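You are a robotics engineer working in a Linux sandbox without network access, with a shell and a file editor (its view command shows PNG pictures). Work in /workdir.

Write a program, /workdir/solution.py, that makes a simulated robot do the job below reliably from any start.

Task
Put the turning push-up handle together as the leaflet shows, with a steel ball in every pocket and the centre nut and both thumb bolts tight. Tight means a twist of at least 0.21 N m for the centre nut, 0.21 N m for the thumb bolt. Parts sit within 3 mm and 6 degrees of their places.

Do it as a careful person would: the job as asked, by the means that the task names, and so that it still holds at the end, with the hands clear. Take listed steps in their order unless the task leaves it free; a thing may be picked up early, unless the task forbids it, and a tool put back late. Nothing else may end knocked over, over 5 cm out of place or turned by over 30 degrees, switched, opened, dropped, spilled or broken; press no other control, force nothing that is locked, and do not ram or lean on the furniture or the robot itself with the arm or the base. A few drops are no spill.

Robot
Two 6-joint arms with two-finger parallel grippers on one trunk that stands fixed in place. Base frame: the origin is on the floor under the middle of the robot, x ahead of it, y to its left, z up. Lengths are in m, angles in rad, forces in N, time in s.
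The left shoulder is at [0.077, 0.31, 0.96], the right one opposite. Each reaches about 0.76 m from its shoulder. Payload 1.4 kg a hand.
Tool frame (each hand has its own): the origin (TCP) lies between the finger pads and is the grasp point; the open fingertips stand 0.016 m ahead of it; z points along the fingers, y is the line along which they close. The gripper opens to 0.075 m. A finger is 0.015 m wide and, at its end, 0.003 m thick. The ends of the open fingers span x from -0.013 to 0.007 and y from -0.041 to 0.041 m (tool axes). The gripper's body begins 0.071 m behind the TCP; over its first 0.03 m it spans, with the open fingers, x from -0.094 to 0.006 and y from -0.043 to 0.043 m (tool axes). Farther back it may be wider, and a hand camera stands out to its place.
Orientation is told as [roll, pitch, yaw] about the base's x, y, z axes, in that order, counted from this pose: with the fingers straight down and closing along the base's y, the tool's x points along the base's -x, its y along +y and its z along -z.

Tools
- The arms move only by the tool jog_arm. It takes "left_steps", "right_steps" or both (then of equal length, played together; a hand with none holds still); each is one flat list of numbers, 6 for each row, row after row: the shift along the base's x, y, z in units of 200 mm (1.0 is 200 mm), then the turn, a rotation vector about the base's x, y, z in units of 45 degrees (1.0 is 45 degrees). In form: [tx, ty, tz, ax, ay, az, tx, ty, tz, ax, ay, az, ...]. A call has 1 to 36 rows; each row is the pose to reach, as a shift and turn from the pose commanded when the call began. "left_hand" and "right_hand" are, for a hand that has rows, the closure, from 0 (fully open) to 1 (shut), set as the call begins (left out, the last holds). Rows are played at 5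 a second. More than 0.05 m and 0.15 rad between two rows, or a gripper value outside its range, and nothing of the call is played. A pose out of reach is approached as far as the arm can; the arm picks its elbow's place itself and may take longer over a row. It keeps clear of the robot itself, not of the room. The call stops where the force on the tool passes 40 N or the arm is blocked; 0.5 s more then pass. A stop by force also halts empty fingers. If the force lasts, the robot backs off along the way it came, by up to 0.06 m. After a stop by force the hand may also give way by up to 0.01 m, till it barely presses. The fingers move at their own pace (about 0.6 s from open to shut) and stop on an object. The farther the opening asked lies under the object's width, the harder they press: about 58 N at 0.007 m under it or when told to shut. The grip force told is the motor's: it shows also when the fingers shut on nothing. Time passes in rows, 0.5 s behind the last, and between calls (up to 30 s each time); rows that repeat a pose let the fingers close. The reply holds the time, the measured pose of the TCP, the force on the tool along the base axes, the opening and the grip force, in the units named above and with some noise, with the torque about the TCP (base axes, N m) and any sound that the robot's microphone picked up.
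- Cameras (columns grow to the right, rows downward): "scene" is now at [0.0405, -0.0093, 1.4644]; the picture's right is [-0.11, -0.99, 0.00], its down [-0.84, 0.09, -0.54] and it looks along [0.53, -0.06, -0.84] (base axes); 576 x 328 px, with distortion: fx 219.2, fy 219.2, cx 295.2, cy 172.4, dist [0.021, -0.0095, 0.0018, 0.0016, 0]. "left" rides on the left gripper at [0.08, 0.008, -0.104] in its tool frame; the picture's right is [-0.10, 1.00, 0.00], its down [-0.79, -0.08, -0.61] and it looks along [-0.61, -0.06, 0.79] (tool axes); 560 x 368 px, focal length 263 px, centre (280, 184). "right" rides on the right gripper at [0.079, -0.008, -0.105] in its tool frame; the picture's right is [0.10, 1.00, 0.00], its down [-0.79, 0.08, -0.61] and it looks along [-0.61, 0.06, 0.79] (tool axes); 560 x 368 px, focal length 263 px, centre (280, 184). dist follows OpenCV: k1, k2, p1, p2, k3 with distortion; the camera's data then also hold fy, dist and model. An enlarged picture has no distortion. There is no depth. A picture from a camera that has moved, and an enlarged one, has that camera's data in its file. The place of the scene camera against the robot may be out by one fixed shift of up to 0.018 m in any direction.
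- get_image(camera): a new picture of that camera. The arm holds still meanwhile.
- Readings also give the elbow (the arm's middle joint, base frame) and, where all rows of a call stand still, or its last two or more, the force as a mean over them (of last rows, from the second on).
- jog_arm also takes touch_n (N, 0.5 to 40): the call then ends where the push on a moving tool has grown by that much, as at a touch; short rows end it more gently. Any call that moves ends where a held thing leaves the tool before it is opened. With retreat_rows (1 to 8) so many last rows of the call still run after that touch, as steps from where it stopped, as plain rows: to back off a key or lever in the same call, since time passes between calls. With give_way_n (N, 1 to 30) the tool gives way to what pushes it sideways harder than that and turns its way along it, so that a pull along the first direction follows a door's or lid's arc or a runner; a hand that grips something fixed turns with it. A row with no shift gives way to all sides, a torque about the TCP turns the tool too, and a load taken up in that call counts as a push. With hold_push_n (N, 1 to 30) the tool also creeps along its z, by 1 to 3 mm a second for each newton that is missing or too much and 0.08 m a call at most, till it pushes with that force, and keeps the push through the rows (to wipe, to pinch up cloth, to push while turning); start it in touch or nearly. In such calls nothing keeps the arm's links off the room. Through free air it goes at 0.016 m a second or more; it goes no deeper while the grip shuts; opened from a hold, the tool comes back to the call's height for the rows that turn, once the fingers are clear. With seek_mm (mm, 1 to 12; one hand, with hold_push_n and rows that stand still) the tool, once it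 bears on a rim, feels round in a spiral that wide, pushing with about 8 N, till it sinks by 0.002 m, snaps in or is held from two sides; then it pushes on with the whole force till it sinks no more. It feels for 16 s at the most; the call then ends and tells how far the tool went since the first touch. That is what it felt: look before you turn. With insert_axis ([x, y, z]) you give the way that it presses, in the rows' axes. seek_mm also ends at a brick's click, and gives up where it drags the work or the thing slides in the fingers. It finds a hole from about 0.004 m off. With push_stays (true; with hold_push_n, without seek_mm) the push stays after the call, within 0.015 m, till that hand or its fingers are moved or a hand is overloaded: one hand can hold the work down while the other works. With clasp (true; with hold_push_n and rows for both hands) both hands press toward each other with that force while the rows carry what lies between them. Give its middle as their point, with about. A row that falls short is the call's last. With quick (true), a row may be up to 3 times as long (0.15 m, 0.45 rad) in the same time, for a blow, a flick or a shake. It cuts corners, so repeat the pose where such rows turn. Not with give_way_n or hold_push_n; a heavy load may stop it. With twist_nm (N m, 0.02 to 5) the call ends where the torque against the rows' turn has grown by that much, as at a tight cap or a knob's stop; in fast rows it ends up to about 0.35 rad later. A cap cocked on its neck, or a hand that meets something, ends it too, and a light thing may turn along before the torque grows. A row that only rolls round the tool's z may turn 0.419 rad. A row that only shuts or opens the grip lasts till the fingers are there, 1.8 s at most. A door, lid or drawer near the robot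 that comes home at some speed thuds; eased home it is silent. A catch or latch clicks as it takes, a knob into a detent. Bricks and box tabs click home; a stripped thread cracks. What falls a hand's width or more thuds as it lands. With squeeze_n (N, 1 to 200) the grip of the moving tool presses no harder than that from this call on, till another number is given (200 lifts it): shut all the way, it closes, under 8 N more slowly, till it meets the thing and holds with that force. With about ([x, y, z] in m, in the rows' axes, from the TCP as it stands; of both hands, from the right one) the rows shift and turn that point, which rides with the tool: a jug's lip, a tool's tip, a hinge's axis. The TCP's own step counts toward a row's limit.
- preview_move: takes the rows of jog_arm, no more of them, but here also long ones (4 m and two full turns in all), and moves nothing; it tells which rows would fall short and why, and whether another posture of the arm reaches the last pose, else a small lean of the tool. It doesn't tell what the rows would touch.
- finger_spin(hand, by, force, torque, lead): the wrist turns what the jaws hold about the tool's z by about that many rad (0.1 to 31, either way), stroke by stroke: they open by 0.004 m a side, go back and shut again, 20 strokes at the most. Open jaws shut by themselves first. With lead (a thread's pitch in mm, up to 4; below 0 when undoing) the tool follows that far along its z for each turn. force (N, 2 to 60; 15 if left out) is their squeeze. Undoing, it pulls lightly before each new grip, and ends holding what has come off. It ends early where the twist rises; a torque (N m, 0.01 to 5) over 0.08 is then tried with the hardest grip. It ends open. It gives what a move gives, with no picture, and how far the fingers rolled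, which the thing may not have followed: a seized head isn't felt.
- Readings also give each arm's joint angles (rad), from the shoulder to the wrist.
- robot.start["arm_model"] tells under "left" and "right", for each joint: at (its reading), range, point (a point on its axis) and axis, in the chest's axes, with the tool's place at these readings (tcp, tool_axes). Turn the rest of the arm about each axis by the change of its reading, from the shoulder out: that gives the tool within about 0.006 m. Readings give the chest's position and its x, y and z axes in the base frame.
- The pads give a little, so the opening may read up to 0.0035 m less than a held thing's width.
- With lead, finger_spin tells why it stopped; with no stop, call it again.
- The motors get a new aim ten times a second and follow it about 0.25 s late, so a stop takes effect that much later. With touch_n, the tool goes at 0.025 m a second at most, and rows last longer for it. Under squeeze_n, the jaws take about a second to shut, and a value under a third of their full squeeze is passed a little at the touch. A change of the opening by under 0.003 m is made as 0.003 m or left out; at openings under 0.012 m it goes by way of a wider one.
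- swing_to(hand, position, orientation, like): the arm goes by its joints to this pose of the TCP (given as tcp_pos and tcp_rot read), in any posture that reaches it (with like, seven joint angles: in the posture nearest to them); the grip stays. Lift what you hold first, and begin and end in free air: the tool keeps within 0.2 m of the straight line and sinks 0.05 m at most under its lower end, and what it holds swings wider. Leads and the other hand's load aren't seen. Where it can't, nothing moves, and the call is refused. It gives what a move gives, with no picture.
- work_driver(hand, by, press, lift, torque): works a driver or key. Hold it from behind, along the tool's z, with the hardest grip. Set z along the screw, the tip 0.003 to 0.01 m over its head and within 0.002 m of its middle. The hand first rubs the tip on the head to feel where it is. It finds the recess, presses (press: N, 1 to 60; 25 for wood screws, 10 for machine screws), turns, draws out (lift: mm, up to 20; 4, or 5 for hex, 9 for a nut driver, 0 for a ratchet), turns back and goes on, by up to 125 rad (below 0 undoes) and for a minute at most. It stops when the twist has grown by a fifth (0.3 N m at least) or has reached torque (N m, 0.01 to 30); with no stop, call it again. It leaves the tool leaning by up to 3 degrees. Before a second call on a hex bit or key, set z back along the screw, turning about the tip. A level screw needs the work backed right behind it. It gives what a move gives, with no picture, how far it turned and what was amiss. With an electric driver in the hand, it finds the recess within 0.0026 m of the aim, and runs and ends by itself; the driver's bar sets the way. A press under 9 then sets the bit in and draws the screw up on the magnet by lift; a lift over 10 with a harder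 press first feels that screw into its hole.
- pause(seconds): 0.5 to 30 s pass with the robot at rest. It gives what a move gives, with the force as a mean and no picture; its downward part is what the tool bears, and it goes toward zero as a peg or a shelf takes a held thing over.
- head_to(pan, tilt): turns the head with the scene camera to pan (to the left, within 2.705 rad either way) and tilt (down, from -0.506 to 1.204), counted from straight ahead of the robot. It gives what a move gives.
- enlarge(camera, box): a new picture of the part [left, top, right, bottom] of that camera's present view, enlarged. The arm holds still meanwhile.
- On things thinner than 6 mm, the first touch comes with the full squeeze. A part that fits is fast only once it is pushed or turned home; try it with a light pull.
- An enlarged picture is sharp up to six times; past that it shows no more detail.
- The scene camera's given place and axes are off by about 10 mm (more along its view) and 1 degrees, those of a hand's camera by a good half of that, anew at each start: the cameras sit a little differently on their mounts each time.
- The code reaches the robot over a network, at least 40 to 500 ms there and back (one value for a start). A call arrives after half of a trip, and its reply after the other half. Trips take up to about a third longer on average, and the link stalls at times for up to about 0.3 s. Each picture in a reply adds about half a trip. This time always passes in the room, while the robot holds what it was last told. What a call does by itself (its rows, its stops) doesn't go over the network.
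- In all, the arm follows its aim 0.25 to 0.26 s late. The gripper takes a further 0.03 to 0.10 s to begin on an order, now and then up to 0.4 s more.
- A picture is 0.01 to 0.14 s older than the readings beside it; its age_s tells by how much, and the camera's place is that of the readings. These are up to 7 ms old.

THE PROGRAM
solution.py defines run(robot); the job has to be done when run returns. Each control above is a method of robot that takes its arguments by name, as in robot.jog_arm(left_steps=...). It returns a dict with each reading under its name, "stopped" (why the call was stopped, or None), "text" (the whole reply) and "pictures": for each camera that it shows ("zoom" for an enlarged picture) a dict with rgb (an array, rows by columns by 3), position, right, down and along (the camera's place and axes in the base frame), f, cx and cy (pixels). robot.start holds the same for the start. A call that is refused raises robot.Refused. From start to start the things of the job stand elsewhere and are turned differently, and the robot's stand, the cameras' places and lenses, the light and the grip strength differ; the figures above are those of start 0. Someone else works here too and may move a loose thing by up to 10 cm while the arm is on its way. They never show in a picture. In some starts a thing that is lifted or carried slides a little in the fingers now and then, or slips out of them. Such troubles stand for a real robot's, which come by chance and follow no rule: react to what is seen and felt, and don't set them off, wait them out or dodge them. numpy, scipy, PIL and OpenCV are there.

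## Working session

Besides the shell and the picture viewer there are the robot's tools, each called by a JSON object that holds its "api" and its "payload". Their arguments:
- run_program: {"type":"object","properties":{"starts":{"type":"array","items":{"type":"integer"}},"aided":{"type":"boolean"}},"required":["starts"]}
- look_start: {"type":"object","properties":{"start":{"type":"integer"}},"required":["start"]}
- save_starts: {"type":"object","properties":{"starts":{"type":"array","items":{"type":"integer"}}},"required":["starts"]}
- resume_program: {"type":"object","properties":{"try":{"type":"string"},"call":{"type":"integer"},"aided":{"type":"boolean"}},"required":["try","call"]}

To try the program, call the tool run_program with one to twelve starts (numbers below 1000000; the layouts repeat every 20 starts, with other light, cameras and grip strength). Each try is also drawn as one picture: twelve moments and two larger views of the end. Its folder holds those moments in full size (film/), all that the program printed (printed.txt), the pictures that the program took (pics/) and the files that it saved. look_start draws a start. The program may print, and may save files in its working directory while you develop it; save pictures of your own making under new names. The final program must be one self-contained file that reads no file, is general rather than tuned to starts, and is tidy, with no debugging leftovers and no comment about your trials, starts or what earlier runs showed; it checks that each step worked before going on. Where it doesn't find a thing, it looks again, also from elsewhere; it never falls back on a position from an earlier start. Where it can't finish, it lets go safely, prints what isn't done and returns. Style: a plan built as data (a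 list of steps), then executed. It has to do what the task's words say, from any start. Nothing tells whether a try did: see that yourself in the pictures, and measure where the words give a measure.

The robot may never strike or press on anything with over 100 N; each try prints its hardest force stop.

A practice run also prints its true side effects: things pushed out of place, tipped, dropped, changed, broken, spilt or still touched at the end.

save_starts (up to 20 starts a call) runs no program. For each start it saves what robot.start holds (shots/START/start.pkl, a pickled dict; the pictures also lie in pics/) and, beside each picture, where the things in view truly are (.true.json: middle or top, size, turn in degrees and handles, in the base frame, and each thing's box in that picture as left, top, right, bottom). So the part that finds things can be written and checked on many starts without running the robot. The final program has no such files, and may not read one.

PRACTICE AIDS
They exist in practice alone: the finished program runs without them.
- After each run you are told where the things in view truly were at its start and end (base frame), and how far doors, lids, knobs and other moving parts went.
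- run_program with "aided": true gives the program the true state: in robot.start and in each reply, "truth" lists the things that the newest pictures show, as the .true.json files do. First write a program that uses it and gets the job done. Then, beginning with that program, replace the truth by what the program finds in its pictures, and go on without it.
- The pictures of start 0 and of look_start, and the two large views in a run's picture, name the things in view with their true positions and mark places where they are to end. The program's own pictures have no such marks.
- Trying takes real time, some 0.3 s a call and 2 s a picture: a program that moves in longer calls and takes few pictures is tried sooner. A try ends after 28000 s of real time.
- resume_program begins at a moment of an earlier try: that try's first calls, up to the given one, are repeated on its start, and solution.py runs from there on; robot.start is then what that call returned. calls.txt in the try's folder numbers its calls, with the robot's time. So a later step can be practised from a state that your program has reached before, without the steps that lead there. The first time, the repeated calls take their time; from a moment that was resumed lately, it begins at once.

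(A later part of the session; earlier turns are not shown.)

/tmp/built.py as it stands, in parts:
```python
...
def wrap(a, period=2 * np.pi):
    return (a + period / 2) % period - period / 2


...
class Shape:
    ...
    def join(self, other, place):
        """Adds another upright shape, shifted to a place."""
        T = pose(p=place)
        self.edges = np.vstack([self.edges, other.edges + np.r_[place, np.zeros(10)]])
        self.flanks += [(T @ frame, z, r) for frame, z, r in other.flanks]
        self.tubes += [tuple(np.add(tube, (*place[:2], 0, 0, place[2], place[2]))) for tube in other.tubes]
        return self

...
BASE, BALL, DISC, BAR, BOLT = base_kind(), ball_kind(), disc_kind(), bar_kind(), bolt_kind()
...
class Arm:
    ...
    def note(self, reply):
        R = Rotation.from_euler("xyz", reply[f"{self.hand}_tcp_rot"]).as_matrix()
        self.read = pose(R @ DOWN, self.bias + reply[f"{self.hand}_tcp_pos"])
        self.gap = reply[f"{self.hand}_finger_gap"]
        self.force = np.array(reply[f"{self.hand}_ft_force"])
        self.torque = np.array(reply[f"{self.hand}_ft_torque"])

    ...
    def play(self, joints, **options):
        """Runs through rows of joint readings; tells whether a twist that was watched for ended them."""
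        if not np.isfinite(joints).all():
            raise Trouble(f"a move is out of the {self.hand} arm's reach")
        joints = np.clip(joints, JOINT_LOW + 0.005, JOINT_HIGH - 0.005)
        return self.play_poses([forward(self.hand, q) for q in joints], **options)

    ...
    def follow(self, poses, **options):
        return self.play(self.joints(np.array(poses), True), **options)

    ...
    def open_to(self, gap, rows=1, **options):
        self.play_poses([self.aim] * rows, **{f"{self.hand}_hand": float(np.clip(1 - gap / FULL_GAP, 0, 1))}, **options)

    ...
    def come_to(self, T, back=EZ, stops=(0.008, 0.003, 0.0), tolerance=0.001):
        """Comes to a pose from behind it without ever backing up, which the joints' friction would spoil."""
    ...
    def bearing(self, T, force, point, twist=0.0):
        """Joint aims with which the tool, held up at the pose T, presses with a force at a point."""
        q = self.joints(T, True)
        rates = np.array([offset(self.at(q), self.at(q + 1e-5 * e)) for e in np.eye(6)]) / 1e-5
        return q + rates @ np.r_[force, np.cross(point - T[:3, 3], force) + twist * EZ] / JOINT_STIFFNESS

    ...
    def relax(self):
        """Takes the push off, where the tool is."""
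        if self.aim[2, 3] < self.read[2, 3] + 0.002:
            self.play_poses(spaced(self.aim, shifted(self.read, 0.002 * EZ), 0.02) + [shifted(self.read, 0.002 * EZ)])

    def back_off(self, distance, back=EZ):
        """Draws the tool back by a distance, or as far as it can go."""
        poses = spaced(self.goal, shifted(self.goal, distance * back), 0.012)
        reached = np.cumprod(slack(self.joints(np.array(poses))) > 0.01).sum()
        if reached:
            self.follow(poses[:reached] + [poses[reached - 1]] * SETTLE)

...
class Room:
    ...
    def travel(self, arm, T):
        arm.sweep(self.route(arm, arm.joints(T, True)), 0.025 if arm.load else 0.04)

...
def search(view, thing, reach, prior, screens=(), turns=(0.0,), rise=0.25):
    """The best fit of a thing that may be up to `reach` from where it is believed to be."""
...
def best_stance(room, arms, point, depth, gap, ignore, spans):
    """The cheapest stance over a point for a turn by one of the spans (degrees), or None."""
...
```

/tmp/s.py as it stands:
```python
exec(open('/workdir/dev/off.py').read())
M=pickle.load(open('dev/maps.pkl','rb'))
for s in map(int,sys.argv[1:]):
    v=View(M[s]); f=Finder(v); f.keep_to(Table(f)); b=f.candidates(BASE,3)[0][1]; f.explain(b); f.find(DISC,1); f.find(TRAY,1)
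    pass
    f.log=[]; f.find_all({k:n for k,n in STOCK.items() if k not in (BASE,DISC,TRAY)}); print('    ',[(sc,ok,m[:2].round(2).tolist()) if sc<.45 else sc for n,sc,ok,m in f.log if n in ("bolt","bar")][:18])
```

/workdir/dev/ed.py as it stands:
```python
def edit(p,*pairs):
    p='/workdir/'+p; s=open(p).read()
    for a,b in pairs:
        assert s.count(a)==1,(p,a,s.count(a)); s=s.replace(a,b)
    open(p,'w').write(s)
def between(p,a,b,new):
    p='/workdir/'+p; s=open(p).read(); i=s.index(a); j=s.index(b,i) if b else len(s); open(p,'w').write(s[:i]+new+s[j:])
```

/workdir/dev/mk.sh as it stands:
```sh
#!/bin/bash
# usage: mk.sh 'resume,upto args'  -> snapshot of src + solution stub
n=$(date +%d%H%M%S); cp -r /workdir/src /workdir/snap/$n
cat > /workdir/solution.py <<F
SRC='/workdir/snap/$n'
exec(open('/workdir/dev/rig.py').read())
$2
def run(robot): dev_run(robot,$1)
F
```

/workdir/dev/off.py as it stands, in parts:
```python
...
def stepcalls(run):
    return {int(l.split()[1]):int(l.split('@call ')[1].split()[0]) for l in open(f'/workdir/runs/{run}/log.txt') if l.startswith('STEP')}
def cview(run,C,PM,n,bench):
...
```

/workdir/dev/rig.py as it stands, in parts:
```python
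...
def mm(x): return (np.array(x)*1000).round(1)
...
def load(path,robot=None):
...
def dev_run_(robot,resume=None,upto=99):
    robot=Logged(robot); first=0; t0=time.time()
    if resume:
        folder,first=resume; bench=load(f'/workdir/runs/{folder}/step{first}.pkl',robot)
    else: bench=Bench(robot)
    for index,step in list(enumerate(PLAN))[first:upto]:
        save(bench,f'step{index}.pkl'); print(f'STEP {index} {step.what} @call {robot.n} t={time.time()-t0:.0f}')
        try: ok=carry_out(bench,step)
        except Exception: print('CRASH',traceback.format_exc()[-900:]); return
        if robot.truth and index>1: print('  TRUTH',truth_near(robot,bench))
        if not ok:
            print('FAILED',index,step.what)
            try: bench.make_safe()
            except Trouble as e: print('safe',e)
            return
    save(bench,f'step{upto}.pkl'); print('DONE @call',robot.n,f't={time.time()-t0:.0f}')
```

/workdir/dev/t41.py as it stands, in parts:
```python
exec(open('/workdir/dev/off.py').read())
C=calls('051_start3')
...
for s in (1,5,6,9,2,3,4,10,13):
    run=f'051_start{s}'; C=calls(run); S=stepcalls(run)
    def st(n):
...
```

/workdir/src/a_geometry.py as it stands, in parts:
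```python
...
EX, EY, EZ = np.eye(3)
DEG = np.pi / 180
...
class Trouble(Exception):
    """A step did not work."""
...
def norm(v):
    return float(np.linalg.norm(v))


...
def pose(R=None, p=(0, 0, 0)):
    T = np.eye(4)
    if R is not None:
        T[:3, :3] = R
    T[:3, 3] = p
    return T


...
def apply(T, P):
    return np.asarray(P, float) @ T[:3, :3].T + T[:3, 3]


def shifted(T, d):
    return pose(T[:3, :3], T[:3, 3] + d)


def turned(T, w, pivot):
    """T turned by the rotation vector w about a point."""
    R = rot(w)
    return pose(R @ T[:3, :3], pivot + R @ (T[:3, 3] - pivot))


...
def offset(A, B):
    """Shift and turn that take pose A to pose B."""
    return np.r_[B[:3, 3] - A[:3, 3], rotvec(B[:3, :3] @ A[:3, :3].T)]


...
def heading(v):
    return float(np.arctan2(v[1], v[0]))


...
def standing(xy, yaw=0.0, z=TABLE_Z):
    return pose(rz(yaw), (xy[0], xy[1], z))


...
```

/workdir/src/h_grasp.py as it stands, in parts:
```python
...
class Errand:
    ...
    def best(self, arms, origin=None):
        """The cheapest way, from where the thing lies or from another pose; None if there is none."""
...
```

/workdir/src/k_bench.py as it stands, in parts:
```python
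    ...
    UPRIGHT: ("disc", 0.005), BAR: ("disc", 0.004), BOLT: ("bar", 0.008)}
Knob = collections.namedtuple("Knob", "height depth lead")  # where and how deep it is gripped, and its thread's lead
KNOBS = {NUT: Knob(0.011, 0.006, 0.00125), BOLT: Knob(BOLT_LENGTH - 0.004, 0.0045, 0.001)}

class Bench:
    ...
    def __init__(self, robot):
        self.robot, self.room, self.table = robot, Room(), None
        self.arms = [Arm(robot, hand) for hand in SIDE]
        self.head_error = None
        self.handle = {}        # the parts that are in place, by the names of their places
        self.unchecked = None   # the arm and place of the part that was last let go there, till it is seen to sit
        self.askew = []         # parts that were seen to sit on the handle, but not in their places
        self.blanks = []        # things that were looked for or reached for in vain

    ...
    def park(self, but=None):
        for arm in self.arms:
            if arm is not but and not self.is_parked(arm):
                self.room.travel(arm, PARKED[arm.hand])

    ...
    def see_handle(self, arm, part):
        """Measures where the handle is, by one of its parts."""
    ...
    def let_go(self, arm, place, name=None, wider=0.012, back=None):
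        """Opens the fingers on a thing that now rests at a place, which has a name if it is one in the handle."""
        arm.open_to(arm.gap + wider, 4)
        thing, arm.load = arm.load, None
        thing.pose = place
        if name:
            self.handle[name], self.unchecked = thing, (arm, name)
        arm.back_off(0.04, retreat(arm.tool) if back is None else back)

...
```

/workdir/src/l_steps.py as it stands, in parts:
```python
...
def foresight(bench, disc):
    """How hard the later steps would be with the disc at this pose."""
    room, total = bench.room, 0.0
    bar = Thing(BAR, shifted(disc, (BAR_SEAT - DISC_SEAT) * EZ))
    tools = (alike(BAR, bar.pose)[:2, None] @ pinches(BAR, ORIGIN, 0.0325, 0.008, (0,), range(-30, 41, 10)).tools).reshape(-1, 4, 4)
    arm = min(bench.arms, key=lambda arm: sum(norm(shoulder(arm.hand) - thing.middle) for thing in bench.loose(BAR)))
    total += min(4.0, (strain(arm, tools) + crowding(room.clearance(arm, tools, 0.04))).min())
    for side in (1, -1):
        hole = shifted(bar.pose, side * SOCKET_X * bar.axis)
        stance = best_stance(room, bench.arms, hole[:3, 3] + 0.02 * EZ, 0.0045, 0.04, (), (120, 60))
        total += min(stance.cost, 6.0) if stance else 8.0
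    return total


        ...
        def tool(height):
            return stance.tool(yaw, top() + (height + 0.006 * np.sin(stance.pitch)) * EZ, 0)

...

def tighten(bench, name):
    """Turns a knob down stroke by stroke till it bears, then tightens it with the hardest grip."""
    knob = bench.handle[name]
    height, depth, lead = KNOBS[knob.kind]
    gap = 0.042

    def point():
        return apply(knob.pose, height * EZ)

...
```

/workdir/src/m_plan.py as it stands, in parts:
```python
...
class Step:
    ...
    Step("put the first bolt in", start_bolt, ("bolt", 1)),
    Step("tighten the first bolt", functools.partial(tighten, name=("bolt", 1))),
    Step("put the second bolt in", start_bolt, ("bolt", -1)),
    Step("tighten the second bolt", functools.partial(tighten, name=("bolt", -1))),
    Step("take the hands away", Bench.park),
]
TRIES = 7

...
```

```bash
cd /workdir; cat src/h_grasp.py | sed -n 150,215p; cat > dev/t42.py <<'E'
import re,sys
run=sys.argv[1]
for s in sys.argv[2:]:
    out=[];cur=None
    for l in open(f'/workdir/runs/{run}_start{s}/log.txt'):
        if l.startswith('STEP'):
            cur=[] if ('tighten' in l or 'run ' in l or 'screw' in l) else None
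            if cur is not None: out.append((l.split()[1],cur))
        elif cur is not None and l.startswith('  stroke'): cur.append(int(l.split()[2]))
        elif cur is not None and l.startswith('   wrench 0'): cur.append('w')
        elif cur is not None and l[0]!=' ': cur.append('T')
    for k,c in out: print(s,k,round(sum(x for x in c if isinstance(x,int))/360,2),' '.join(map(str,c)))
E
python dev/t42.py 051 1 2 3 4 5 6 9 10 11 13
```

```text
                                        [self.thing]) for up in (0, self.rise / 2)] if len(chosen) else [[]]
            cost[chosen] += crowding(np.min(gaps, 0), -0.002)
            self.known[arm, k] = cost.min(), self.targets[cost.argmin()]
        return self.known[arm, k]

    def picking(self, arm, tools):
        """What it costs to take the thing by each of the grasps, with the tool at these poses."""
        cost = np.maximum(strain(arm, tools), strain(arm, all_shifted(tools, 0.03 * retreat(tools))))
        cost += 2.0 * (self.grasps.skew != 0) + abs(self.grasps.skew)
        for T in self.room.mishaps:
            cost += 3.0 * np.exp(-(((tools - T)[:, :3] / (0.5, 0.5, 0.5, 0.03)) ** 2).sum((1, 2)))
        cost[(tools[:, 2, 2] > -0.3) | (abs(tools[:, 2, 1]) > 0.6)] = np.inf
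        for opening in np.unique(self.grasps.opening):
            chosen = np.flatnonzero(np.isfinite(cost) & (self.grasps.opening == opening))
            T, ignore = tools[chosen], [] if self.grasps.skew[chosen].any() else [self.thing]
            if len(T):
                cost[chosen] += crowding(np.min([
                    self.room.clearance(arm, all_shifted(T, back * retreat(T)), opening, ignore, floor=TABLE_Z - 0.001)
                    for back in (0, 0.012, 0.03)], 0))
        return cost

    def best(self, arms, origin=None):
        """The cheapest way, from where the thing lies or from another pose; None if there is none."""
        grasps, way = self.grasps, None
        tools = grasps.taking(levelled(Thing(self.thing.kind, self.thing.pose if origin is None else origin)))
        for arm in arms:
            costs = self.picking(arm, tools)
            for k in np.argsort(costs)[:120]:
                if costs[k] >= (way.cost if way else np.inf):
                    break
                cost, target = self.placing(arm, k)
                if costs[k] + cost < (way.cost if way else np.inf):
                    way = Way(costs[k] + cost, arm, self.thing, tools[k], grasps.tools[k], grasps.width[k],
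                              grasps.opening[k], grasps.skew[k], target)
        return way


@dataclass(eq=False)
class Stance:
    """How an arm stands over a knob: it turns clockwise through the yaws, at one pitch."""
    cost: float
    arm: Arm
    pitch: float
    yaws: np.ndarray

    def tool(self, yaw, point, depth):
        return stack([tool_turn(yaw, self.pitch)], point, pinch_point(depth))[0]


def best_stance(room, arms, point, depth, gap, ignore, spans):
    """The cheapest stance over a point for a turn by one of the spans (degrees), or None."""
    best, yaws = None, np.arange(180, -180, -10) * DEG
    for arm, pitch in itertools.product(arms, np.array([0, 12, 20, 25, 30, 35, 40]) * DEG):
        tools = stack(np.array([tool_turn(yaw, pitch) for yaw in yaws]), point, pinch_point(depth))
        cost = np.maximum(strain(arm, tools), strain(arm, all_shifted(tools, 0.015 * EZ)))
        chosen = np.flatnonzero(np.isfinite(cost))
        if len(chosen):
            cost[chosen] += crowding(room.clearance(arm, tools[chosen], gap, ignore), -0.002)
        for span in spans:
            steps = span // 10
            total = np.max([np.roll(cost, -k) for k in range(steps + 1)], 0) + 0.5 * (span < max(spans))
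            if total.min() < (best.cost if best else np.inf):
                best = Stance(total.min(), arm, pitch, yaws[total.argmin()] - np.linspace(0, span * DEG, span // 7 + 1))
    return best
1 13 6.0 120 120 120 119 120 120 120 120 120 119 120 120 120 120 120 119 120 118 6 w
1 18 4.01 60 60 60 60 60 60 60 60 60 59 60 60 60 60 28 w 50 60 60 59 60 60 60 60 59 49 w
1 20 4.01 120 119 120 119 120 119 120 118 w 19 119 118 w 20 116 w 19 76 w
2 13 6.02 120 120 120 120 119 120 120 119 120 120 120 119 119 120 120 120 119 119 12 w
2 18 3.95 119 120 119 88 w 21 88 w 20 119 119 90 w 20 105 w 19 77 w 20 69 w 20 94 w 20 76 w
2 20 2.63 120 120 120 120 120 119 120 69 w 28 11 w
3 13 6.04 119 120 120 120 119 119 120 119 119 119 120 119 119 120 120 120 120 119 22 w
3 18 4.01 119 119 120 119 120 120 119 119 120 119 97 w 20 119 15 w
3 20 2.46 119 120 120 119 120 119 119 49 w
4 13 6.02 119 119 120 120 120 120 120 119 120 120 120 120 119 120 120 119 120 119 13 w
4 18 3.98 120 120 120 119 120 120 120 120 119 120 120 113 w
4 20 2.48 119 119 119 78 w 19 119 74 w 20 120 106 w
5 13 6.07 119 120 120 120 120 120 119 120 119 119 120 120 120 119 119 120 119 120 32 w
5 18 4.02 59 59 60 60 60 60 60 60 60 60 59 59 59 60 41 w 20 59 60 59 60 60 59 59 59 59 18 w
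5 20 4.03 119 120 119 120 119 119 119 119 113 w 20 119 112 w 20 109 w T 4 w
6 13 6.02 120 120 120 119 120 119 119 120 120 120 120 120 119 120 120 120 120 119 11 w
6 18 4.04 59 60 60 59 59 60 59 59 60 60 60 60 60 60 60 59 60 59 60 60 60 59 38 w 20 59 24 w
6 20 4.11 120 120 39 w 19 49 w 20 55 w 19 38 w 19 120 120 31 w 20 38 w 19 77 w 19 48 w 19 89 w 19 68 w 20 56 w 20 75 w 20 77 w 19 5 w T 3 w
9 13 6.09 120 119 120 119 120 120 120 120 119 120 120 120 120 120 120 120 120 119 35 w
9 18 4.06 59 60 59 60 60 59 60 60 60 60 60 60 60 60 60 60 60 60 60 60 60 60 59 45 w 19 20 w
9 20 4.14 120 120 120 119 120 120 60 w 20 120 36 w 19 23 w 20 120 120 55 w 20 7 w 20 45 w 20 34 w 31 w
10 13 6.0 120 120 120 119 120 120 120 119 119 120 120 120 119 120 120 119 119 119 6 w
10 18 4.03 119 120 119 120 120 117 w 20 120 120 120 108 w 20 102 w 20 107 w
10 20 2.47 59 60 60 59 58 w 19 59 60 60 60 59 38 w 19 60 60 60 40 w
11 13 6.04 119 120 120 120 120 119 120 120 120 119 119 119 119 120 120 120 120 120 20 w
11 18 4.18 60 61 59 59 60 60 59 60 59 59 60 60 60 59 60 60 59 60 60 59 60 59 59 60 59 14 w T T T T T T T T
13 13 6.04 119 119 120 120 120 120 120 120 119 119 119 120 119 120 120 120 120 119 22 w
13 18 4.16 119 120 60 w 20 63 w 20 59 w 20 120 66 w 20 68 w 20 80 w 20 59 w 20 65 w 20 70 w 20 57 w 20 31 w 20 62 w 20 56 w 20 63 w T 20 w
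13 20 2.56 120 120 120 119 120 119 119 w 19 29 w 28 8 w
```

```bash
cd /workdir; cat > /tmp/e1.py <<'E'
exec(open('/workdir/dev/ed.py').read())
s=open('src/l_steps.py').read()
i=s.index('def tighten(bench, name):')
s=s[:i]+'''def run_down(bench, name):
    """Turns a knob down its thread till it is half a turn short of bearing."""
    turner = Turner(bench, name)
    turner.turn_to(KNOBS[turner.knob.kind].turns - 0.5)
    turner.leave()


def tighten(bench, name):
    """Turns a knob down its whole thread, and tightens it with the hardest grip."""
    turner = Turner(bench, name)
    turns = KNOBS[turner.knob.kind].turns
    turner.turn_to(turns - 0.25)
    for press in (8, 8, 13, 13, 18, 23):
        while not turner.stroke() and bench.turns[name] < turns + 2:
            pass
        if turner.wrench(press) > TIGHT:
            turner.leave()
            return
    raise Trouble(f"the {turner.knob.kind.name} doesn't get tight")
'''
open('src/l_steps.py','w').write(s)
open('src/k_turn.py','w').write('''# ---------------------------------------------------------------- turning the nut and the bolts

TIGHT = 0.34    # the twist that is worked to, well over what is asked, for the joints' friction shows in it


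class Turner:
    """A hand that stands over a knob and turns it stroke by stroke; the bench keeps count of the turns."""
    GAP = 0.042

    def __init__(self, bench, name):
        self.bench, self.name, self.knob = bench, name, bench.handle[name]
        self.stance = best_stance(bench.room, bench.arms, self.point, KNOBS[self.knob.kind].depth, self.GAP,
                                  [self.knob], (120, 60))
        if not self.stance:
            raise Trouble(f"the {self.knob.kind.name} is out of reach")
        self.arm, self.yaws, self.friction, self.strokes = self.stance.arm, self.stance.yaws, [0.05], 0
        note(" stance", self.arm.hand, round(self.stance.cost, 2), round(self.stance.pitch / DEG), (self.yaws[[0, -1]] / DEG).round())  # DEV
        bench.park(self.arm)
        self.arm.open_to(self.GAP)
        bench.room.travel(self.arm, self.at(self.yaws[0], 0.025))
        self.look()
        self.arm.come_to(self.at(self.yaws[0], 0.006))

    @property
    def point(self):
        return apply(self.knob.pose, KNOBS[self.knob.kind].height * EZ)

    def at(self, yaw, rise=0.0):
        return self.stance.tool(yaw, self.point + rise * EZ, KNOBS[self.knob.kind].depth)

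    def look(self):
        seen = self.bench.see_handle(self.arm, self.knob).pose
        self.knob.pose = standing(seen[:2, 3], heading(seen[:3, 0]), seen[2, 3])

    def twist(self):
        return (self.arm.torque + np.cross(self.arm.tool[:3, 3] - self.point, self.arm.force))[2]

    def grip(self, squeeze):
        if self.strokes % 2 == 0 or squeeze > 20:
            self.look()
        self.strokes += 1
        self.arm.come_to(self.at(self.yaws[0]), stops=(0.0,))
        self.arm.open_to(0, 4, squeeze_n=squeeze)
        if abs(self.arm.gap - 0.029) > 0.005:
            raise Trouble(f"the fingers missed the {self.knob.kind.name}")
        return self.arm.tool

    def go_back(self, start):
        """Counts the turn since the tool had the pose `start`, lets go and swings back for the next stroke."""
        turn = -offset(start, self.arm.tool)[5]
        note("  stroke", self.strokes, round(turn / DEG), mm(offset(self.at(self.yaws[0] - turn), self.arm.tool)[:3]), round(self.twist(), 2), self.arm.gap)  # DEV
        self.bench.turns[self.name] += turn / (2 * np.pi)
        sunk = KNOBS[self.knob.kind].lead * turn / (2 * np.pi)
        self.knob.pose = shifted(turned(self.knob.pose, -turn * EZ, self.point), -sunk * EZ)
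        self.arm.open_to(self.GAP, 2)
        self.arm.follow([self.at(yaw, 0.005) for yaw in self.yaws[self.yaws > self.yaws[0] - turn - 0.05][::-1]])

    def stroke(self, most=np.inf, twist=0.18):
        """Turns the knob with a light grip, by so many turns at most; tells whether a rising twist ended that."""
        start, lag = self.grip(20), self.arm.lag()
        yaws = self.yaws[1:][self.yaws[:-1] > self.yaws[0] - 2 * np.pi * most]
        bears = self.arm.play([self.arm.bearing(self.at(yaw), -1.5 * EZ, self.point) + lag for yaw in yaws], twist_nm=twist)
        self.friction += [] if bears else [self.twist()]
        self.go_back(start)
        return bears

    def turn_to(self, turns):
        """Runs the knob down the free part of its thread, to this count of turns."""
        stalls = 0
        while (left := turns - self.bench.turns[self.name]) > 0.03:
            bears = self.stroke(left, 0.28)
            stalls = stalls + 1 if bears and turns - self.bench.turns[self.name] > left - 0.07 else 0
            if stalls == 3:
                raise Trouble(f"the {self.knob.kind.name} binds")

    def wrench(self, press):
        """Turns the knob in small steps till the twist is high enough or doesn't rise; returns the twist reached.
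        The hand presses down and pushes against the turn, so that the handle stays put."""
        arm, start, twists = self.arm, self.grip(200), [0.0] * 3
        point, friction = self.point, np.median(self.friction)
        lever = (point - self.bench.handle["base"].middle) * (1, 1, 0)
        counter = 0.8 * np.cross(EZ, lever) / (lever @ lever + 0.01 ** 2)
        for k, turn in enumerate(np.arange(0, np.ptp(self.yaws), 2.5 * DEG)):
            now = max(np.mean(twists[-3:]), 0)
            force = (press + 12 * now) * min(1, (k + 1) / 2) * -EZ + now * counter
            arm.play([arm.bearing(turned(start, -turn * EZ, point), force, point, -now)] * 3)
            twists.append(self.twist() - friction)
            note("   wrench", k, round(twists[-1], 2), round(offset(start, arm.tool)[5] / DEG, 1), mm(offset(turned(start, -turn * EZ, point), arm.tool)[:3]), arm.force)  # DEV
            reached = np.mean(twists[-3:])
            if reached > TIGHT or k > 7 and reached < 0.04 or k > 11 and reached < np.mean(twists[-10:-7]) + 0.01:
                break
        arm.relax()
        self.go_back(start)
        return reached

    def leave(self):
        """Lifts the hand and, where it shows well, sees how the turning has left the handle."""
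        self.arm.back_off(0.03)
        with contextlib.suppress(Trouble):
            self.bench.see_handle(self.arm, self.bench.handle["disc" if self.knob.kind is NUT else "bar"])
''')
edit('src/k_bench.py',
('''Knob = collections.namedtuple("Knob", "height depth lead")  # where and how deep it is gripped, and its thread's lead
KNOBS = {NUT: Knob(0.011, 0.006, 0.00125), BOLT: Knob(BOLT_LENGTH - 0.004, 0.0045, 0.001)}''',
'''Knob = collections.namedtuple("Knob", "height depth lead turns")  # where and how deep it is gripped, and its thread
KNOBS = {NUT: Knob(0.011, 0.006, 0.00125, 6), BOLT: Knob(BOLT_LENGTH - 0.004, 0.0045, 0.001, 4)}'''),
('''        self.blanks = []  ''','''        self.turns = {}         # how far each knob has been turned since it was put in its place
        self.blanks = []  '''),
('''            self.handle[name], self.unchecked = thing, (arm, name)''','''            self.handle[name], self.turns[name], self.unchecked = thing, 0.0, (arm, name)'''))
edit('src/m_plan.py',
('''    Step("tighten the first bolt", functools.partial(tighten, name=("bolt", 1))),
    Step("put the second bolt in", start_bolt, ("bolt", -1)),
    Step("tighten the second bolt", functools.partial(tighten, name=("bolt", -1))),
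''','''    Step("put the second bolt in", start_bolt, ("bolt", -1)),
    Step("run the first bolt down", functools.partial(run_down, name=("bolt", 1))),
    Step("tighten the second bolt", functools.partial(tighten, name=("bolt", -1))),
    Step("tighten the first bolt", functools.partial(tighten, name=("bolt", 1))),
'''))
E
python /tmp/e1.py; head -20 src/a_geometry.py; grep -h "^STEP 18" runs/051_start{2,3,4,10,11,13}/log.txt
```

```text
"""Assembles the turning push-up handle: balls, bush, disc, nut, uprights, bar, bolts.

Parts are found with the head camera and measured by fitting edge models to the hand
cameras' pictures. The arms are calibrated on the handle's base at the start. The job
itself is the list PLAN at the end of this file.
"""
import collections
import functools
import itertools
from dataclasses import dataclass

import cv2
import numpy as np
from scipy import ndimage
from scipy.optimize import least_squares
from scipy.spatial import ConvexHull
from scipy.spatial.transform import Rotation

# ---------------------------------------------------------------- geometry

STEP 18 tighten the first bolt @call 800 t=1701
STEP 18 tighten the first bolt @call 731 t=1581
STEP 18 tighten the first bolt @call 767 t=1581
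STEP 18 tighten the first bolt @call 749 t=1679
STEP 18 tighten the first bolt @call 817 t=1746
STEP 18 tighten the first bolt @call 760 t=1563
```

```bash
cd /workdir; sed -i 's/^import collections$/import collections\nimport contextlib/' src/a_geometry.py; sed -i "s|folder,first=resume; bench=load(f'/workdir/runs/{folder}/step{first}.pkl',robot)|&; bench.__dict__.setdefault('turns',{n:0.0 for n in bench.handle})|" dev/rig.py; python dev/build.py /tmp/s.py | tail -5; dev/mk.sh 'resume=("051_start3",18),upto=99'
```

```text
unused local aside in see_uprights
unused globals ['tilt']
unused methods []
unread attributes []
2501 lines; over 125: 5
```

{"api": "resume_program", "payload": {"try": "051_start3", "call": 731, "aided": true}}

```text
start 3: the program ran to its end; ended at 2671 s after 604 calls; force stops 0; side effects: none; picture: runs/052_start3/film.png
truly, at the start (base frame, m): handle base middle [0.368, 0.129, 0.767], turned -90.0 degrees; steel ball middle [0.298, 0.262, 0.756], turned 84.0 degrees; steel ball middle [0.251, 0.435, 0.748], turned 105.0 degrees; steel ball middle [0.4, 0.377, 0.748], turned -120.0 degrees; steel ball middle [0.419, 0.322, 0.748], turned -3.0 degrees; steel ball middle [0.249, 0.176, 0.748], turned 32.0 degrees; steel ball middle [0.312, 0.465, 0.748], turned 2.0 degrees; bronze bush middle [0.21, 0.368, 0.753], turned 129.0 degrees; turning disc middle [0.292, -0.083, 0.753], turned -123.0 degrees; grip bar middle [0.47, -0.075, 0.762], turned -90.0 degrees; upright middle [0.425, 0.447, 0.77], turned 93.0 degrees; upright middle [0.267, 0.538, 0.77], turned -157.0 degrees; centre nut middle [0.375, 0.258, 0.748], turned -149.0 degrees; thumb bolt middle [0.528, -0.226, 0.749], turned 12.0 degrees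; thumb bolt middle [0.563, -0.086, 0.749], turned -9.0 degrees; leaflet middle [0.561, 0.275, 0.882], turned -91.0 degrees
truly, at the end (base frame, m): handle base middle [0.367, 0.132, 0.767], turned -95.0 degrees; steel ball middle [0.409, 0.101, 0.76], turned -16.0 degrees; steel ball middle [0.319, 0.111, 0.76], turned 24.0 degrees; steel ball middle [0.325, 0.163, 0.76], turned -175.0 degrees; steel ball middle [0.361, 0.08, 0.76], turned -125.0 degrees; steel ball middle [0.415, 0.154, 0.76], turned 35.0 degrees; steel ball middle [0.372, 0.184, 0.76], turned -59.0 degrees; turning disc middle [0.366, 0.132, 0.781], turned 55.0 degrees; grip bar middle [0.367, 0.134, 0.848], turned 55.0 degrees; upright middle [0.335, 0.088, 0.815], turned 176.0 degrees; upright middle [0.398, 0.178, 0.815], turned 22.0 degrees; centre nut middle [0.367, 0.132, 0.786], turned -173.0 degrees; thumb bolt middle [0.398, 0.177, 0.828], turned -71.0 degrees; thumb bolt middle [0.335, 0.087, 0.826], turned 71.0 degrees; yellow plug middle [0.255, -0.461, 0.747], turned 1.0 degrees; green plug middle [0.327, -0.491, 0.747], turned 1.0 degrees
['tighten the second bolt: the bolt binds', "tighten the second bolt: the handle's bolt isn't where it was", "tighten the first bolt: the handle's bolt isn't where it was", 'DONE @call 604 t=1588']
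```

```bash
cd /workdir; python dev/t42.py 052 3; grep -Ev "^  (peck|load|part|loose)|^   (wrench|!)" runs/052_start3/log.txt | cut -c1-190 | head -90
```

```text
3 19 3.51 119 120 119 119 119 119 119 120 120 120 70
3 20 3.81 119 120 120 120 120 120 119 32 15 31 53 T 21 18 27 8 7 10 T 9 14 18 T 25 8 12 17 T 6 10 19 T 18 27 T 8 11 74 19 8 w 8
3 21 0.59 T 59 30 59 43 w 23
STEP 18 put the second bolt in @call 0 t=0
 take bolt [ 0.531 -0.231  0.749] right cost 2.1 [28, 55] [29. 43.] 0
  LOOK bolt at [ 4.6  1.7 24.1] err fwd/side/up [ 1.2 -0.2  0.3] sight 13 tilt 1.9
  LOOK bolt at [-1.3  1.2 -6.7] err fwd/side/up [ 2.  -0.2  0.1] sight 12 tilt 0.4
  CHECK ('bolt', -1) 0.76 1.1
  TRUTH base[0,0,27] bush[-1,0,25] disc[-1,1,41] bar[0,1,108] upright[28,47,75] upright[-29,-46,75] nut[0,0,46] bolt[-30,-46,90] bolt[28,48,90]
STEP 19 run the first bolt down @call 32 t=75
 stance left 0.56 0 [ 90. -30.]
  stroke 1 119 [-1.2  1.  -3.2] 0.06 0.0274
  stroke 2 120 [-0.1  0.5 -1.4] 0.09 0.0273
  stroke 3 119 [-0.1 -0.5 -0.3] 0.04 0.0274
  stroke 4 119 [-1.4  0.5  0.3] 0.08 0.0276
  stroke 5 119 [-0.9  0.6 -0.6] 0.11 0.0274
  stroke 6 119 [-0.3  0.   0.8] 0.05 0.0274
  stroke 7 119 [-0.5  1.   0.4] 0.08 0.0276
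  stroke 8 120 [-1.4  1.  -0.2] 0.07 0.0276
  stroke 9 120 [-0.1  0.6 -1.2] 0.05 0.0276
  stroke 10 120 [-0.2  0.3 -1.2] 0.01 0.0276
  stroke 11 70 [-0.6  0.1 -2.4] 0.08 0.0276
  TRUTH base[0,0,27] bush[-1,1,25] disc[-1,1,41] bar[-1,0,108] upright[30,46,75] upright[-31,-45,75] nut[0,0,46] bolt[-31,-45,90] bolt[30,47,87]
STEP 20 tighten the second bolt @call 116 t=394
 stance right 0.41 12 [120.   0.]
  stroke 1 119 [ 0.3 -0.1  0.3] 0.07 0.0279
  stroke 2 120 [ 1.  -0.1 -3.6] 0.07 0.0279
  stroke 3 120 [ 0.2  0.  -4.1] 0.11 0.0279
  stroke 4 120 [ 0.3  0.3 -1.3] 0.06 0.0279
  stroke 5 120 [ 2.2 -1.4 -3.8] 0.09 0.0279
  stroke 6 120 [ 0.5 -0.3 -1.5] 0.04 0.0279
  stroke 7 119 [-0.8  0.5 -2. ] 0.04 0.0279
  stroke 8 32 [-5.3  6.5 -2.1] 0.01 0.0273
  stroke 9 15 [-4.9  4.7 -1.1] 0.06 0.0276
  stroke 10 31 [-9.2  1.1 -2.1] 0.04 0.027
  stroke 11 53 [-15.   -6.9  -4.9] 0.0 0.0
tighten the second bolt: the fingers missed the bolt
  survey base [0.354 0.125 0.752] weak {} missing [] built 15
 stance left 0.17 0 [ 50. -70.]
  stroke 1 21 [-0.7  5.4 -0.9] 0.02 0.0279
  stroke 2 18 [-5.3  5.8 -1.9] 0.03 0.0276
  stroke 3 27 [0.3 6.6 0.3] 0.08 0.0273
  stroke 4 8 [-4.4  4.8 -1.6] 0.0 0.0281
  stroke 5 7 [-1.   4.1  0.2] -0.01 0.0276
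  stroke 6 10 [-4.6  4.9  0.3] 0.03 0.0276
tighten the second bolt: the bolt binds
  survey base [0.372 0.132 0.752] weak {} missing [] built 15
 stance left 0.22 0 [ 40. -80.]
  stroke 1 9 [ 0.8  5.2 -2.4] 0.07 0.0274
  stroke 2 14 [-3.4  6.6 -2. ] 0.1 0.0276
  stroke 3 18 [1.4 4.6 0.5] 0.04 0.0272
tighten the second bolt: the bolt binds
  survey base [0.372 0.131 0.752] weak {} missing [] built 15
 stance left 0.23 0 [ 40. -80.]
  stroke 1 25 [ 3.5  6.4 -1.3] -0.07 0.0273
  stroke 2 8 [-0.3  6.1  0.7] -0.05 0.0278
  stroke 3 12 [ 3.2  5.2 -0.1] 0.07 0.0276
  stroke 4 17 [ 0.2  6.1 -0.6] 0.06 0.0276
tighten the second bolt: the bolt binds
  survey base [0.372 0.132 0.752] weak {} missing [] built 15
 stance left 0.27 12 [  20. -100.]
  stroke 1 6 [ 2.4  1.9 -1.4] -0.02 0.0277
  stroke 2 10 [ 4.8  5.4 -1.7] -0.01 0.0276
  stroke 3 19 [ 5.9  3.6 -0.9] 0.04 0.0276
tighten the second bolt: the bolt binds
  survey base [0.372 0.132 0.752] weak {} missing [] built 15
 stance left 0.27 0 [  10. -110.]
  stroke 1 18 [ 7.5  2.2 -0.9] 0.03 0.0273
  stroke 2 27 [ 5.   4.8 -0.4] 0.04 0.0276
tighten the second bolt: the handle's bolt isn't where it was
  survey base [0.373 0.132 0.752] weak {} missing [] built 15
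 stance left 0.29 0 [  10. -110.]
  stroke 1 8 [ 6.5  0.8 -1.3] -0.0 0.0276
  stroke 2 11 [ 5.1 -0.1 -0.4] 0.02 0.0276
  stroke 3 74 [ 5.2 -2.3 -1.7] -0.08 0.0274
  stroke 4 19 [ 4.8 -1.8 -0.2] 0.22 0.0276
  stroke 5 8 [ 2.8 -1.8 -1.3] -0.01 0.0279
  stroke 6 8 [ 3.9 -2.9 -0.3] 0.21 0.0269
  TRUTH base[0,0,27] disc[-1,1,41] bar[0,3,108] upright[-29,-45,75] upright[27,49,75] nut[0,0,46] bolt[26,49,87] bolt[-29,-46,87]
STEP 21 tighten the first bolt @call 531 t=1405
 stance left 0.79 0 [ -60. -120.]
tighten the first bolt: the handle's bolt isn't where it was
  survey base [0.372 0.134 0.752] weak {} missing [] built 15
 stance right 0.73 12 [90. 30.]
  stroke 1 59 [ 2.  -0.8  0.8] 0.05 0.0272
  stroke 2 30 [-0.1  0.5 -0.7] 0.03 0.0274
  stroke 3 59 [-2.1 -0.6 -3.3] 0.14 0.0274
  stroke 4 43 [-0.9  0.5 -2. ] -0.09 0.0274
  stroke 5 23 [-0.7  0.1 -0.1] 0.01 0.0274
  TRUTH base[0,0,27] disc[-1,0,41] bar[0,2,108] upright[-32,-44,75] upright[31,46,75] nut[0,0,46] bolt[31,45,88] bolt[-32,-45,86]
STEP 22 take the hands away @call 603 t=1584
  TRUTH base[0,0,27] disc[-1,0,41] bar[0,2,108] upright[-32,-44,75] upright[31,46,75] nut[0,0,46] bolt[31,45,88] bolt[-32,-45,86]
DONE @call 604 t=1588
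```

```bash
cd /workdir; cat > dev/t43.py <<'E'
exec(open('/workdir/dev/off.py').read())
import re
for s in (1,5,6,9,2,3,4,10,13,11):
    run=f'051_start{s}'; L=open(f'/workdir/runs/{run}/log.txt').read()
    for st in (18,20):
        if f'STEP {st} ' not in L: continue
        b=load(f'/workdir/runs/{run}/step{st}.pkl'); m=re.search(r'stance (\w+) ([\d.]+) (\d+) \[(.*?)\]',L[L.index(f'STEP {st} '):])
        y=np.array(m[4].split(),float); h=heading(b.handle['bar'].axis)/DEG; mid=wrap((y.mean()-h)*DEG,np.pi)/DEG
        print(s,st,m[1],m[2],'pitch',m[3],'span',np.ptp(y),'mid-vs-across',round(mid),end=' | ')
    print()
E
python dev/t43.py; grep -n "def tool_turn" -A6 src/*.py; grep -n "def pinch_point" -A5 src/*.py; grep -n "def strain" -A14 src/*.py;  grep -n "def crowding" -A5 src/*.py; grep -n "def wrap" -A4 src/*.py
```

```text
1 18 left 1.2 pitch 20 span 60.0 mid-vs-across 43 | 1 20 right 0.48 pitch 20 span 120.0 mid-vs-across -4 | 
5 18 left 0.74 pitch 12 span 60.0 mid-vs-across -9 | 5 20 left 0.56 pitch 0 span 120.0 mid-vs-across -16 | 
6 18 left 0.88 pitch 25 span 60.0 mid-vs-across -3 | 6 20 right 1.21 pitch 20 span 120.0 mid-vs-across 72 | 
9 18 left 0.86 pitch 25 span 60.0 mid-vs-across 2 | 9 20 right 0.9 pitch 12 span 120.0 mid-vs-across -87 | 
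2 18 left 0.9 pitch 12 span 120.0 mid-vs-across -41 | 2 20 right 0.5 pitch 12 span 120.0 mid-vs-across 8 | 
3 18 left 0.55 pitch 0 span 120.0 mid-vs-across -27 | 3 20 right 0.38 pitch 12 span 120.0 mid-vs-across 1 | 
4 18 right 0.58 pitch 25 span 120.0 mid-vs-across -3 | 4 20 left 0.93 pitch 12 span 120.0 mid-vs-across -43 | 
10 18 right 0.6 pitch 12 span 120.0 mid-vs-across -22 | 10 20 right 1.15 pitch 30 span 60.0 mid-vs-across -14 | 
13 18 left 1.09 pitch 12 span 120.0 mid-vs-across -69 | 13 20 right 0.48 pitch 12 span 120.0 mid-vs-across 5 | 
11 18 left 1.82 pitch 35 span 60.0 mid-vs-across -31 | 
src/f_room.py:3:def tool_turn(yaw, pitch=0.0, lean=0.0):
src/f_room.py-4-    """Fingers down, pitched toward the camera's side, leaned about the tool's x and turned about the vertical."""
src/f_room.py-5-    return rz(yaw) @ ry(-pitch) @ rx(lean) @ DOWN
src/f_room.py-6-
src/f_room.py-7-
src/f_room.py-8-def stack(turns, place, tool_point=(0, 0, 0)):
src/f_room.py-9-    """Tool poses with these orientations that put a point of the tool at a place."""
src/h_grasp.py:22:def pinch_point(depth):
src/h_grasp.py-23-    """The point between the pads that lies `depth` behind the fingertips."""
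src/h_grasp.py-24-    return np.array([0.0005, 0, 0.016 - depth])
src/h_grasp.py-25-
src/h_grasp.py-26-
src/h_grasp.py-27-def pinches(kind, point, width, depth, yaws, pitches, leans=(0,), rolls=(0,), spare=SPARE, skew=0):
src/h_grasp.py:106:def strain(arm, tools):
src/h_grasp.py-107-    """A cost for postures near the arm's limits or far from upright; infinite beyond the limits."""
src/h_grasp.py-108-    q = arm.joints(tools)
src/h_grasp.py-109-    room = slack(q)
src/h_grasp.py-110-    slant = 0.5 * np.arccos(np.clip(-tools[..., 2, 2], -1, 1)) ** 2 + tools[..., 2, 1] ** 2
src/h_grasp.py-111-    return np.where(room > 0.04, 30 * np.maximum(0.3 - room, 0) ** 2 + 0.05 * q[..., 5] ** 2 + 3 * slant, np.inf)
src/h_grasp.py-112-
src/h_grasp.py-113-
src/h_grasp.py-114-def crowding(gaps, least=0.0):
src/h_grasp.py-115-    return np.where(gaps > least, np.maximum(1 - gaps / 0.006, 0) ** 2 + 0.3 * np.maximum(1 - gaps / 0.012, 0), np.inf)
src/h_grasp.py-116-
src/h_grasp.py-117-
src/h_grasp.py-118-@dataclass(eq=False)
src/h_grasp.py-119-class Way:
src/h_grasp.py-120-    """How an arm takes a thing from where it lies and brings it to a target."""
src/h_grasp.py:114:def crowding(gaps, least=0.0):
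src/h_grasp.py-115-    return np.where(gaps > least, np.maximum(1 - gaps / 0.006, 0) ** 2 + 0.3 * np.maximum(1 - gaps / 0.012, 0), np.inf)
src/h_grasp.py-116-
src/h_grasp.py-117-
src/h_grasp.py-118-@dataclass(eq=False)
src/h_grasp.py-119-class Way:
src/a_geometry.py:105:def wrap(a, period=2 * np.pi):
src/a_geometry.py-106-    return (a + period / 2) % period - period / 2
src/a_geometry.py-107-
src/a_geometry.py-108-
src/a_geometry.py-109-def tilt(T):
```

```bash
cd /workdir; head -2 runs/052_start3/calls.txt; wc -l runs/052_start3/calls.txt; cat > /tmp/e2.py <<'E'
exec(open('/workdir/dev/ed.py').read())
edit('src/h_grasp.py',
('''def best_stance(room, arms, point, depth, gap, ignore, spans):
    """The cheapest stance over a point for a turn by one of the spans (degrees), or None."""''',
'''def best_stance(room, arms, point, depth, gap, ignore, spans, across=None):
    """The cheapest stance over a point for a turn by one of the spans (degrees), or None.
    If there is a direction `across`, the fingers should close across it in the middle of the turn."""'''),
('''            if total.min() < (best.cost''','''            if across is not None:
                skew = abs(wrap(yaws - span / 2 * DEG - heading(across), np.pi)) / DEG
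                total += np.clip((skew - 8) / 15, 0, 1.7) ** 2
            if total.min() < (best.cost'''))
edit('src/l_steps.py',
('''0.0045, 0.04, (), (120, 60))''','''0.0045, 0.04, (), (60,), bar.axis)'''))
s=open('src/l_steps.py').read()
i=s.index('def run_down(bench, name):')
s=s[:i]+'''def shift_bar(bench, side):
    """Takes the bar by its middle and pushes it, within the play of its fits, away from the bolt on one side."""
    bar, gap, depth = bench.handle["bar"], 0.048, 0.006
    stance = best_stance(bench.room, bench.arms, bar.middle, depth, gap, [], (0,), bar.axis)
    if not stance:
        raise Trouble("the bar's middle is out of reach")
    arm = stance.arm
    bench.park(arm)
    arm.open_to(gap)
    bench.room.travel(arm, stance.tool(stance.yaws[0], bar.middle + 0.04 * EZ, depth))
    bench.see_handle(arm, bar)
    arm.come_to(stance.tool(stance.yaws[0], bar.middle, depth))
    arm.open_to(0, 6, squeeze_n=20)
    arm.come_to(shifted(arm.tool, -0.003 * side * bar.axis), side * bar.axis, (0.0,))
    arm.open_to(gap, 4)
    arm.back_off(0.04)


def run_down(bench, name, short=0.5):
    """Turns a knob down its thread till it is so many turns short of bearing; returns the turner that stands over it.
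    A bolt binds early where its head comes down on the end of the bar's grip: then the bar is shifted clear."""
    for _ in range(3):
        turner = Turner(bench, name)
        if turner.turn_to(turner.thread.turns - short):
            return turner
        turner.loosen()
        turner.leave()
        if turner.knob.kind is BOLT:
            shift_bar(bench, name[1])
    raise Trouble(f"the {turner.knob.kind.name} binds")


def screw_in(bench, name):
    run_down(bench, name).leave()


def tighten(bench, name):
    """Turns a knob down its whole thread, and tightens it with the hardest grip."""
    turner = run_down(bench, name)
    for press in (8, 8, 8, 13, 13, 18, 23):
        while not turner.stroke() and bench.turns[name] < turner.thread.turns + 2:
            pass
        if turner.wrench(press) > TIGHT:
            turner.leave()
            return
    raise Trouble(f"the {turner.knob.kind.name} doesn't get tight")
'''
s=s.replace('''def run_down(bench, name, short=0.5):
    """Turns a knob down its thread till it is so many turns short of bearing;''','''def run_down(bench, name):
    """Turns a knob down its thread till it is half a turn short of bearing;''').replace("turner.thread.turns - short","turner.thread.turns - 0.5")
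open('src/l_steps.py','w').write(s)
edit('src/m_plan.py',('functools.partial(run_down,','functools.partial(screw_in,'))
between('src/k_turn.py','class Turner:','    def wrench(self','''class Turner:
    """A hand that stands over a knob and turns it stroke by stroke; the bench keeps count of the turns.
    On a bolt the strokes are short, so that the fingers stay at the bar's sides and don't brush its grip."""
    GAP = 0.042

    def __init__(self, bench, name):
        self.bench, self.name, self.knob = bench, name, bench.handle[name]
        self.thread = KNOBS[self.knob.kind]
        spans, across = ((60,), bench.handle["bar"].axis) if self.knob.kind is BOLT else ((120, 60), None)
        self.stance = best_stance(bench.room, bench.arms, self.point, self.thread.depth, self.GAP, [self.knob], spans, across)
        if not self.stance:
            raise Trouble(f"the {self.knob.kind.name} is out of reach")
        self.arm, self.yaws, self.friction, self.grips = self.stance.arm, self.stance.yaws, [0.05], 0
        note(" stance", self.arm.hand, round(self.stance.cost, 2), round(self.stance.pitch / DEG), (self.yaws[[0, -1]] / DEG).round(), across is None or round(wrap(self.yaws.mean() - heading(across), np.pi) / DEG))  # DEV
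        bench.park(self.arm)
        self.arm.open_to(self.GAP)
        bench.room.travel(self.arm, self.at(self.yaws[0], 0.025))
        self.look()
        self.arm.come_to(self.at(self.yaws[0], 0.006))

    @property
    def point(self):
        return apply(self.knob.pose, self.thread.height * EZ)

    def at(self, yaw, rise=0.0):
        return self.stance.tool(yaw, self.point + rise * EZ, self.thread.depth)

    def look(self):
        seen = self.bench.see_handle(self.arm, self.knob).pose
        self.knob.pose = standing(seen[:2, 3], heading(seen[:3, 0]), seen[2, 3])

    def twist(self):
        return (self.arm.torque + np.cross(self.arm.tool[:3, 3] - self.point, self.arm.force))[2]

    def grip(self, squeeze, yaw):
        """Closes the fingers on the knob; returns the tool's pose."""
        if self.grips % 2 == 0 or squeeze > LIGHT_GRIP:
            self.look()
        self.grips += 1
        self.arm.come_to(self.at(yaw), stops=(0.0,))
        self.arm.open_to(0, 4, squeeze_n=squeeze)
        if abs(self.arm.gap - 0.029) > 0.005:
            raise Trouble(f"the fingers missed the {self.knob.kind.name}")
        return self.arm.tool

    def release(self, start, play=0.0):
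        """Counts the turn since the tool had the pose `start`, less what went into play, and opens the fingers."""
        turn = -offset(start, self.arm.tool)[5] - play
        note("  stroke", self.grips, round(turn / DEG), mm(offset(turned(start, -(turn + play) * EZ, self.point), self.arm.tool)[:3]), round(self.twist(), 2), self.arm.gap)  # DEV
        self.bench.turns[self.name] += turn / (2 * np.pi)
        sunk = self.thread.lead * turn / (2 * np.pi)
        self.knob.pose = shifted(turned(self.knob.pose, -turn * EZ, self.point), -sunk * EZ)
        self.arm.open_to(self.GAP, 2)

    def swing_to(self, yaw):
        """Turns the open fingers round the knob, a little higher up."""
        turn = offset(self.at(yaw), self.arm.goal)[5]
        self.arm.follow([self.at(yaw + left, 0.005) for left in np.linspace(turn, 0, int(abs(turn) / 0.12) + 2)])

    def stroke(self):
        """Turns the knob by a stroke of the wrist, with a light grip; tells whether it bears."""
        start, lag = self.grip(LIGHT_GRIP, self.yaws[0]), self.arm.lag()
        rows = [self.arm.bearing(self.at(yaw), -1.5 * EZ, self.point) + lag for yaw in self.yaws[1:]]
        bears = self.arm.play(rows, twist_nm=0.18)
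        turn = offset(start, self.arm.tool)[5]
        bears = bears or norm((turned(start, turn * EZ, self.point) - self.arm.tool)[:2, 3]) > 0.006
        self.friction += [] if bears else [self.twist()]
        self.release(start, min(-turn, 10 * DEG) * bears)
        self.swing_to(self.yaws[0])
        return bears

    def turn_to(self, turns):
        """Runs the knob down the free part of its thread to about this count of turns; tells whether it got there."""
        stalls = 0
        while stalls < 2 and (before := self.bench.turns[self.name]) < turns - 0.08:
            stalled = self.stroke() and self.bench.turns[self.name] < before + 0.07
            stalls = stalls + 1 if stalled else 0
        return stalls < 2

    def loosen(self):
        """Turns the knob back by two strokes."""
        for _ in range(2):
            self.swing_to(self.yaws[-1])
            start, lag = self.grip(200, self.yaws[-1]), self.arm.lag()
            yaws = np.linspace(self.yaws[-1], self.yaws[0], 3 * len(self.yaws))
            self.arm.play([self.arm.bearing(self.at(yaw), -3.0 * EZ, self.point) + lag for yaw in yaws])
            self.release(start)

''')
edit('src/k_turn.py',
('self.arm, self.grip(200), [0.0]','self.arm, self.grip(200, self.yaws[0]), [0.0]'),
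('''        self.go_back(start)
        return reached''','''        self.release(start)
        self.swing_to(self.yaws[0])
        return reached'''),
('TIGHT = 0.34 ','LIGHT_GRIP = 20\nTIGHT = 0.34 '))
E
python /tmp/e2.py; sed -n 1,12p src/k_turn.py; grep -n "def wrench" src/k_turn.py; python dev/build.py /tmp/s.py | tail -4; dev/mk.sh 'resume=("052_start3",20),upto=99'; grep -n "def offset" -A5 src/a_geometry.py
```

```text
1 3.0 s jog_arm
2 8.4 s jog_arm
1335 runs/052_start3/calls.txt
# ---------------------------------------------------------------- turning the nut and the bolts

LIGHT_GRIP = 20
TIGHT = 0.34    # the twist that is worked to, well over what is asked, for the joints' friction shows in it


class Turner:
    """A hand that stands over a knob and turns it stroke by stroke; the bench keeps count of the turns.
    On a bolt the strokes are short, so that the fingers stay at the bar's sides and don't brush its grip."""
    GAP = 0.042

    def __init__(self, bench, name):
95:    def wrench(self, press):
unused globals ['tilt']
unused methods []
unread attributes []
2552 lines; over 125: 6
92:def offset(A, B):
93-    """Shift and turn that take pose A to pose B."""
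94-    return np.r_[B[:3, 3] - A[:3, 3], rotvec(B[:3, :3] @ A[:3, :3].T)]
95-
96-
97-def moved(T, x):
```

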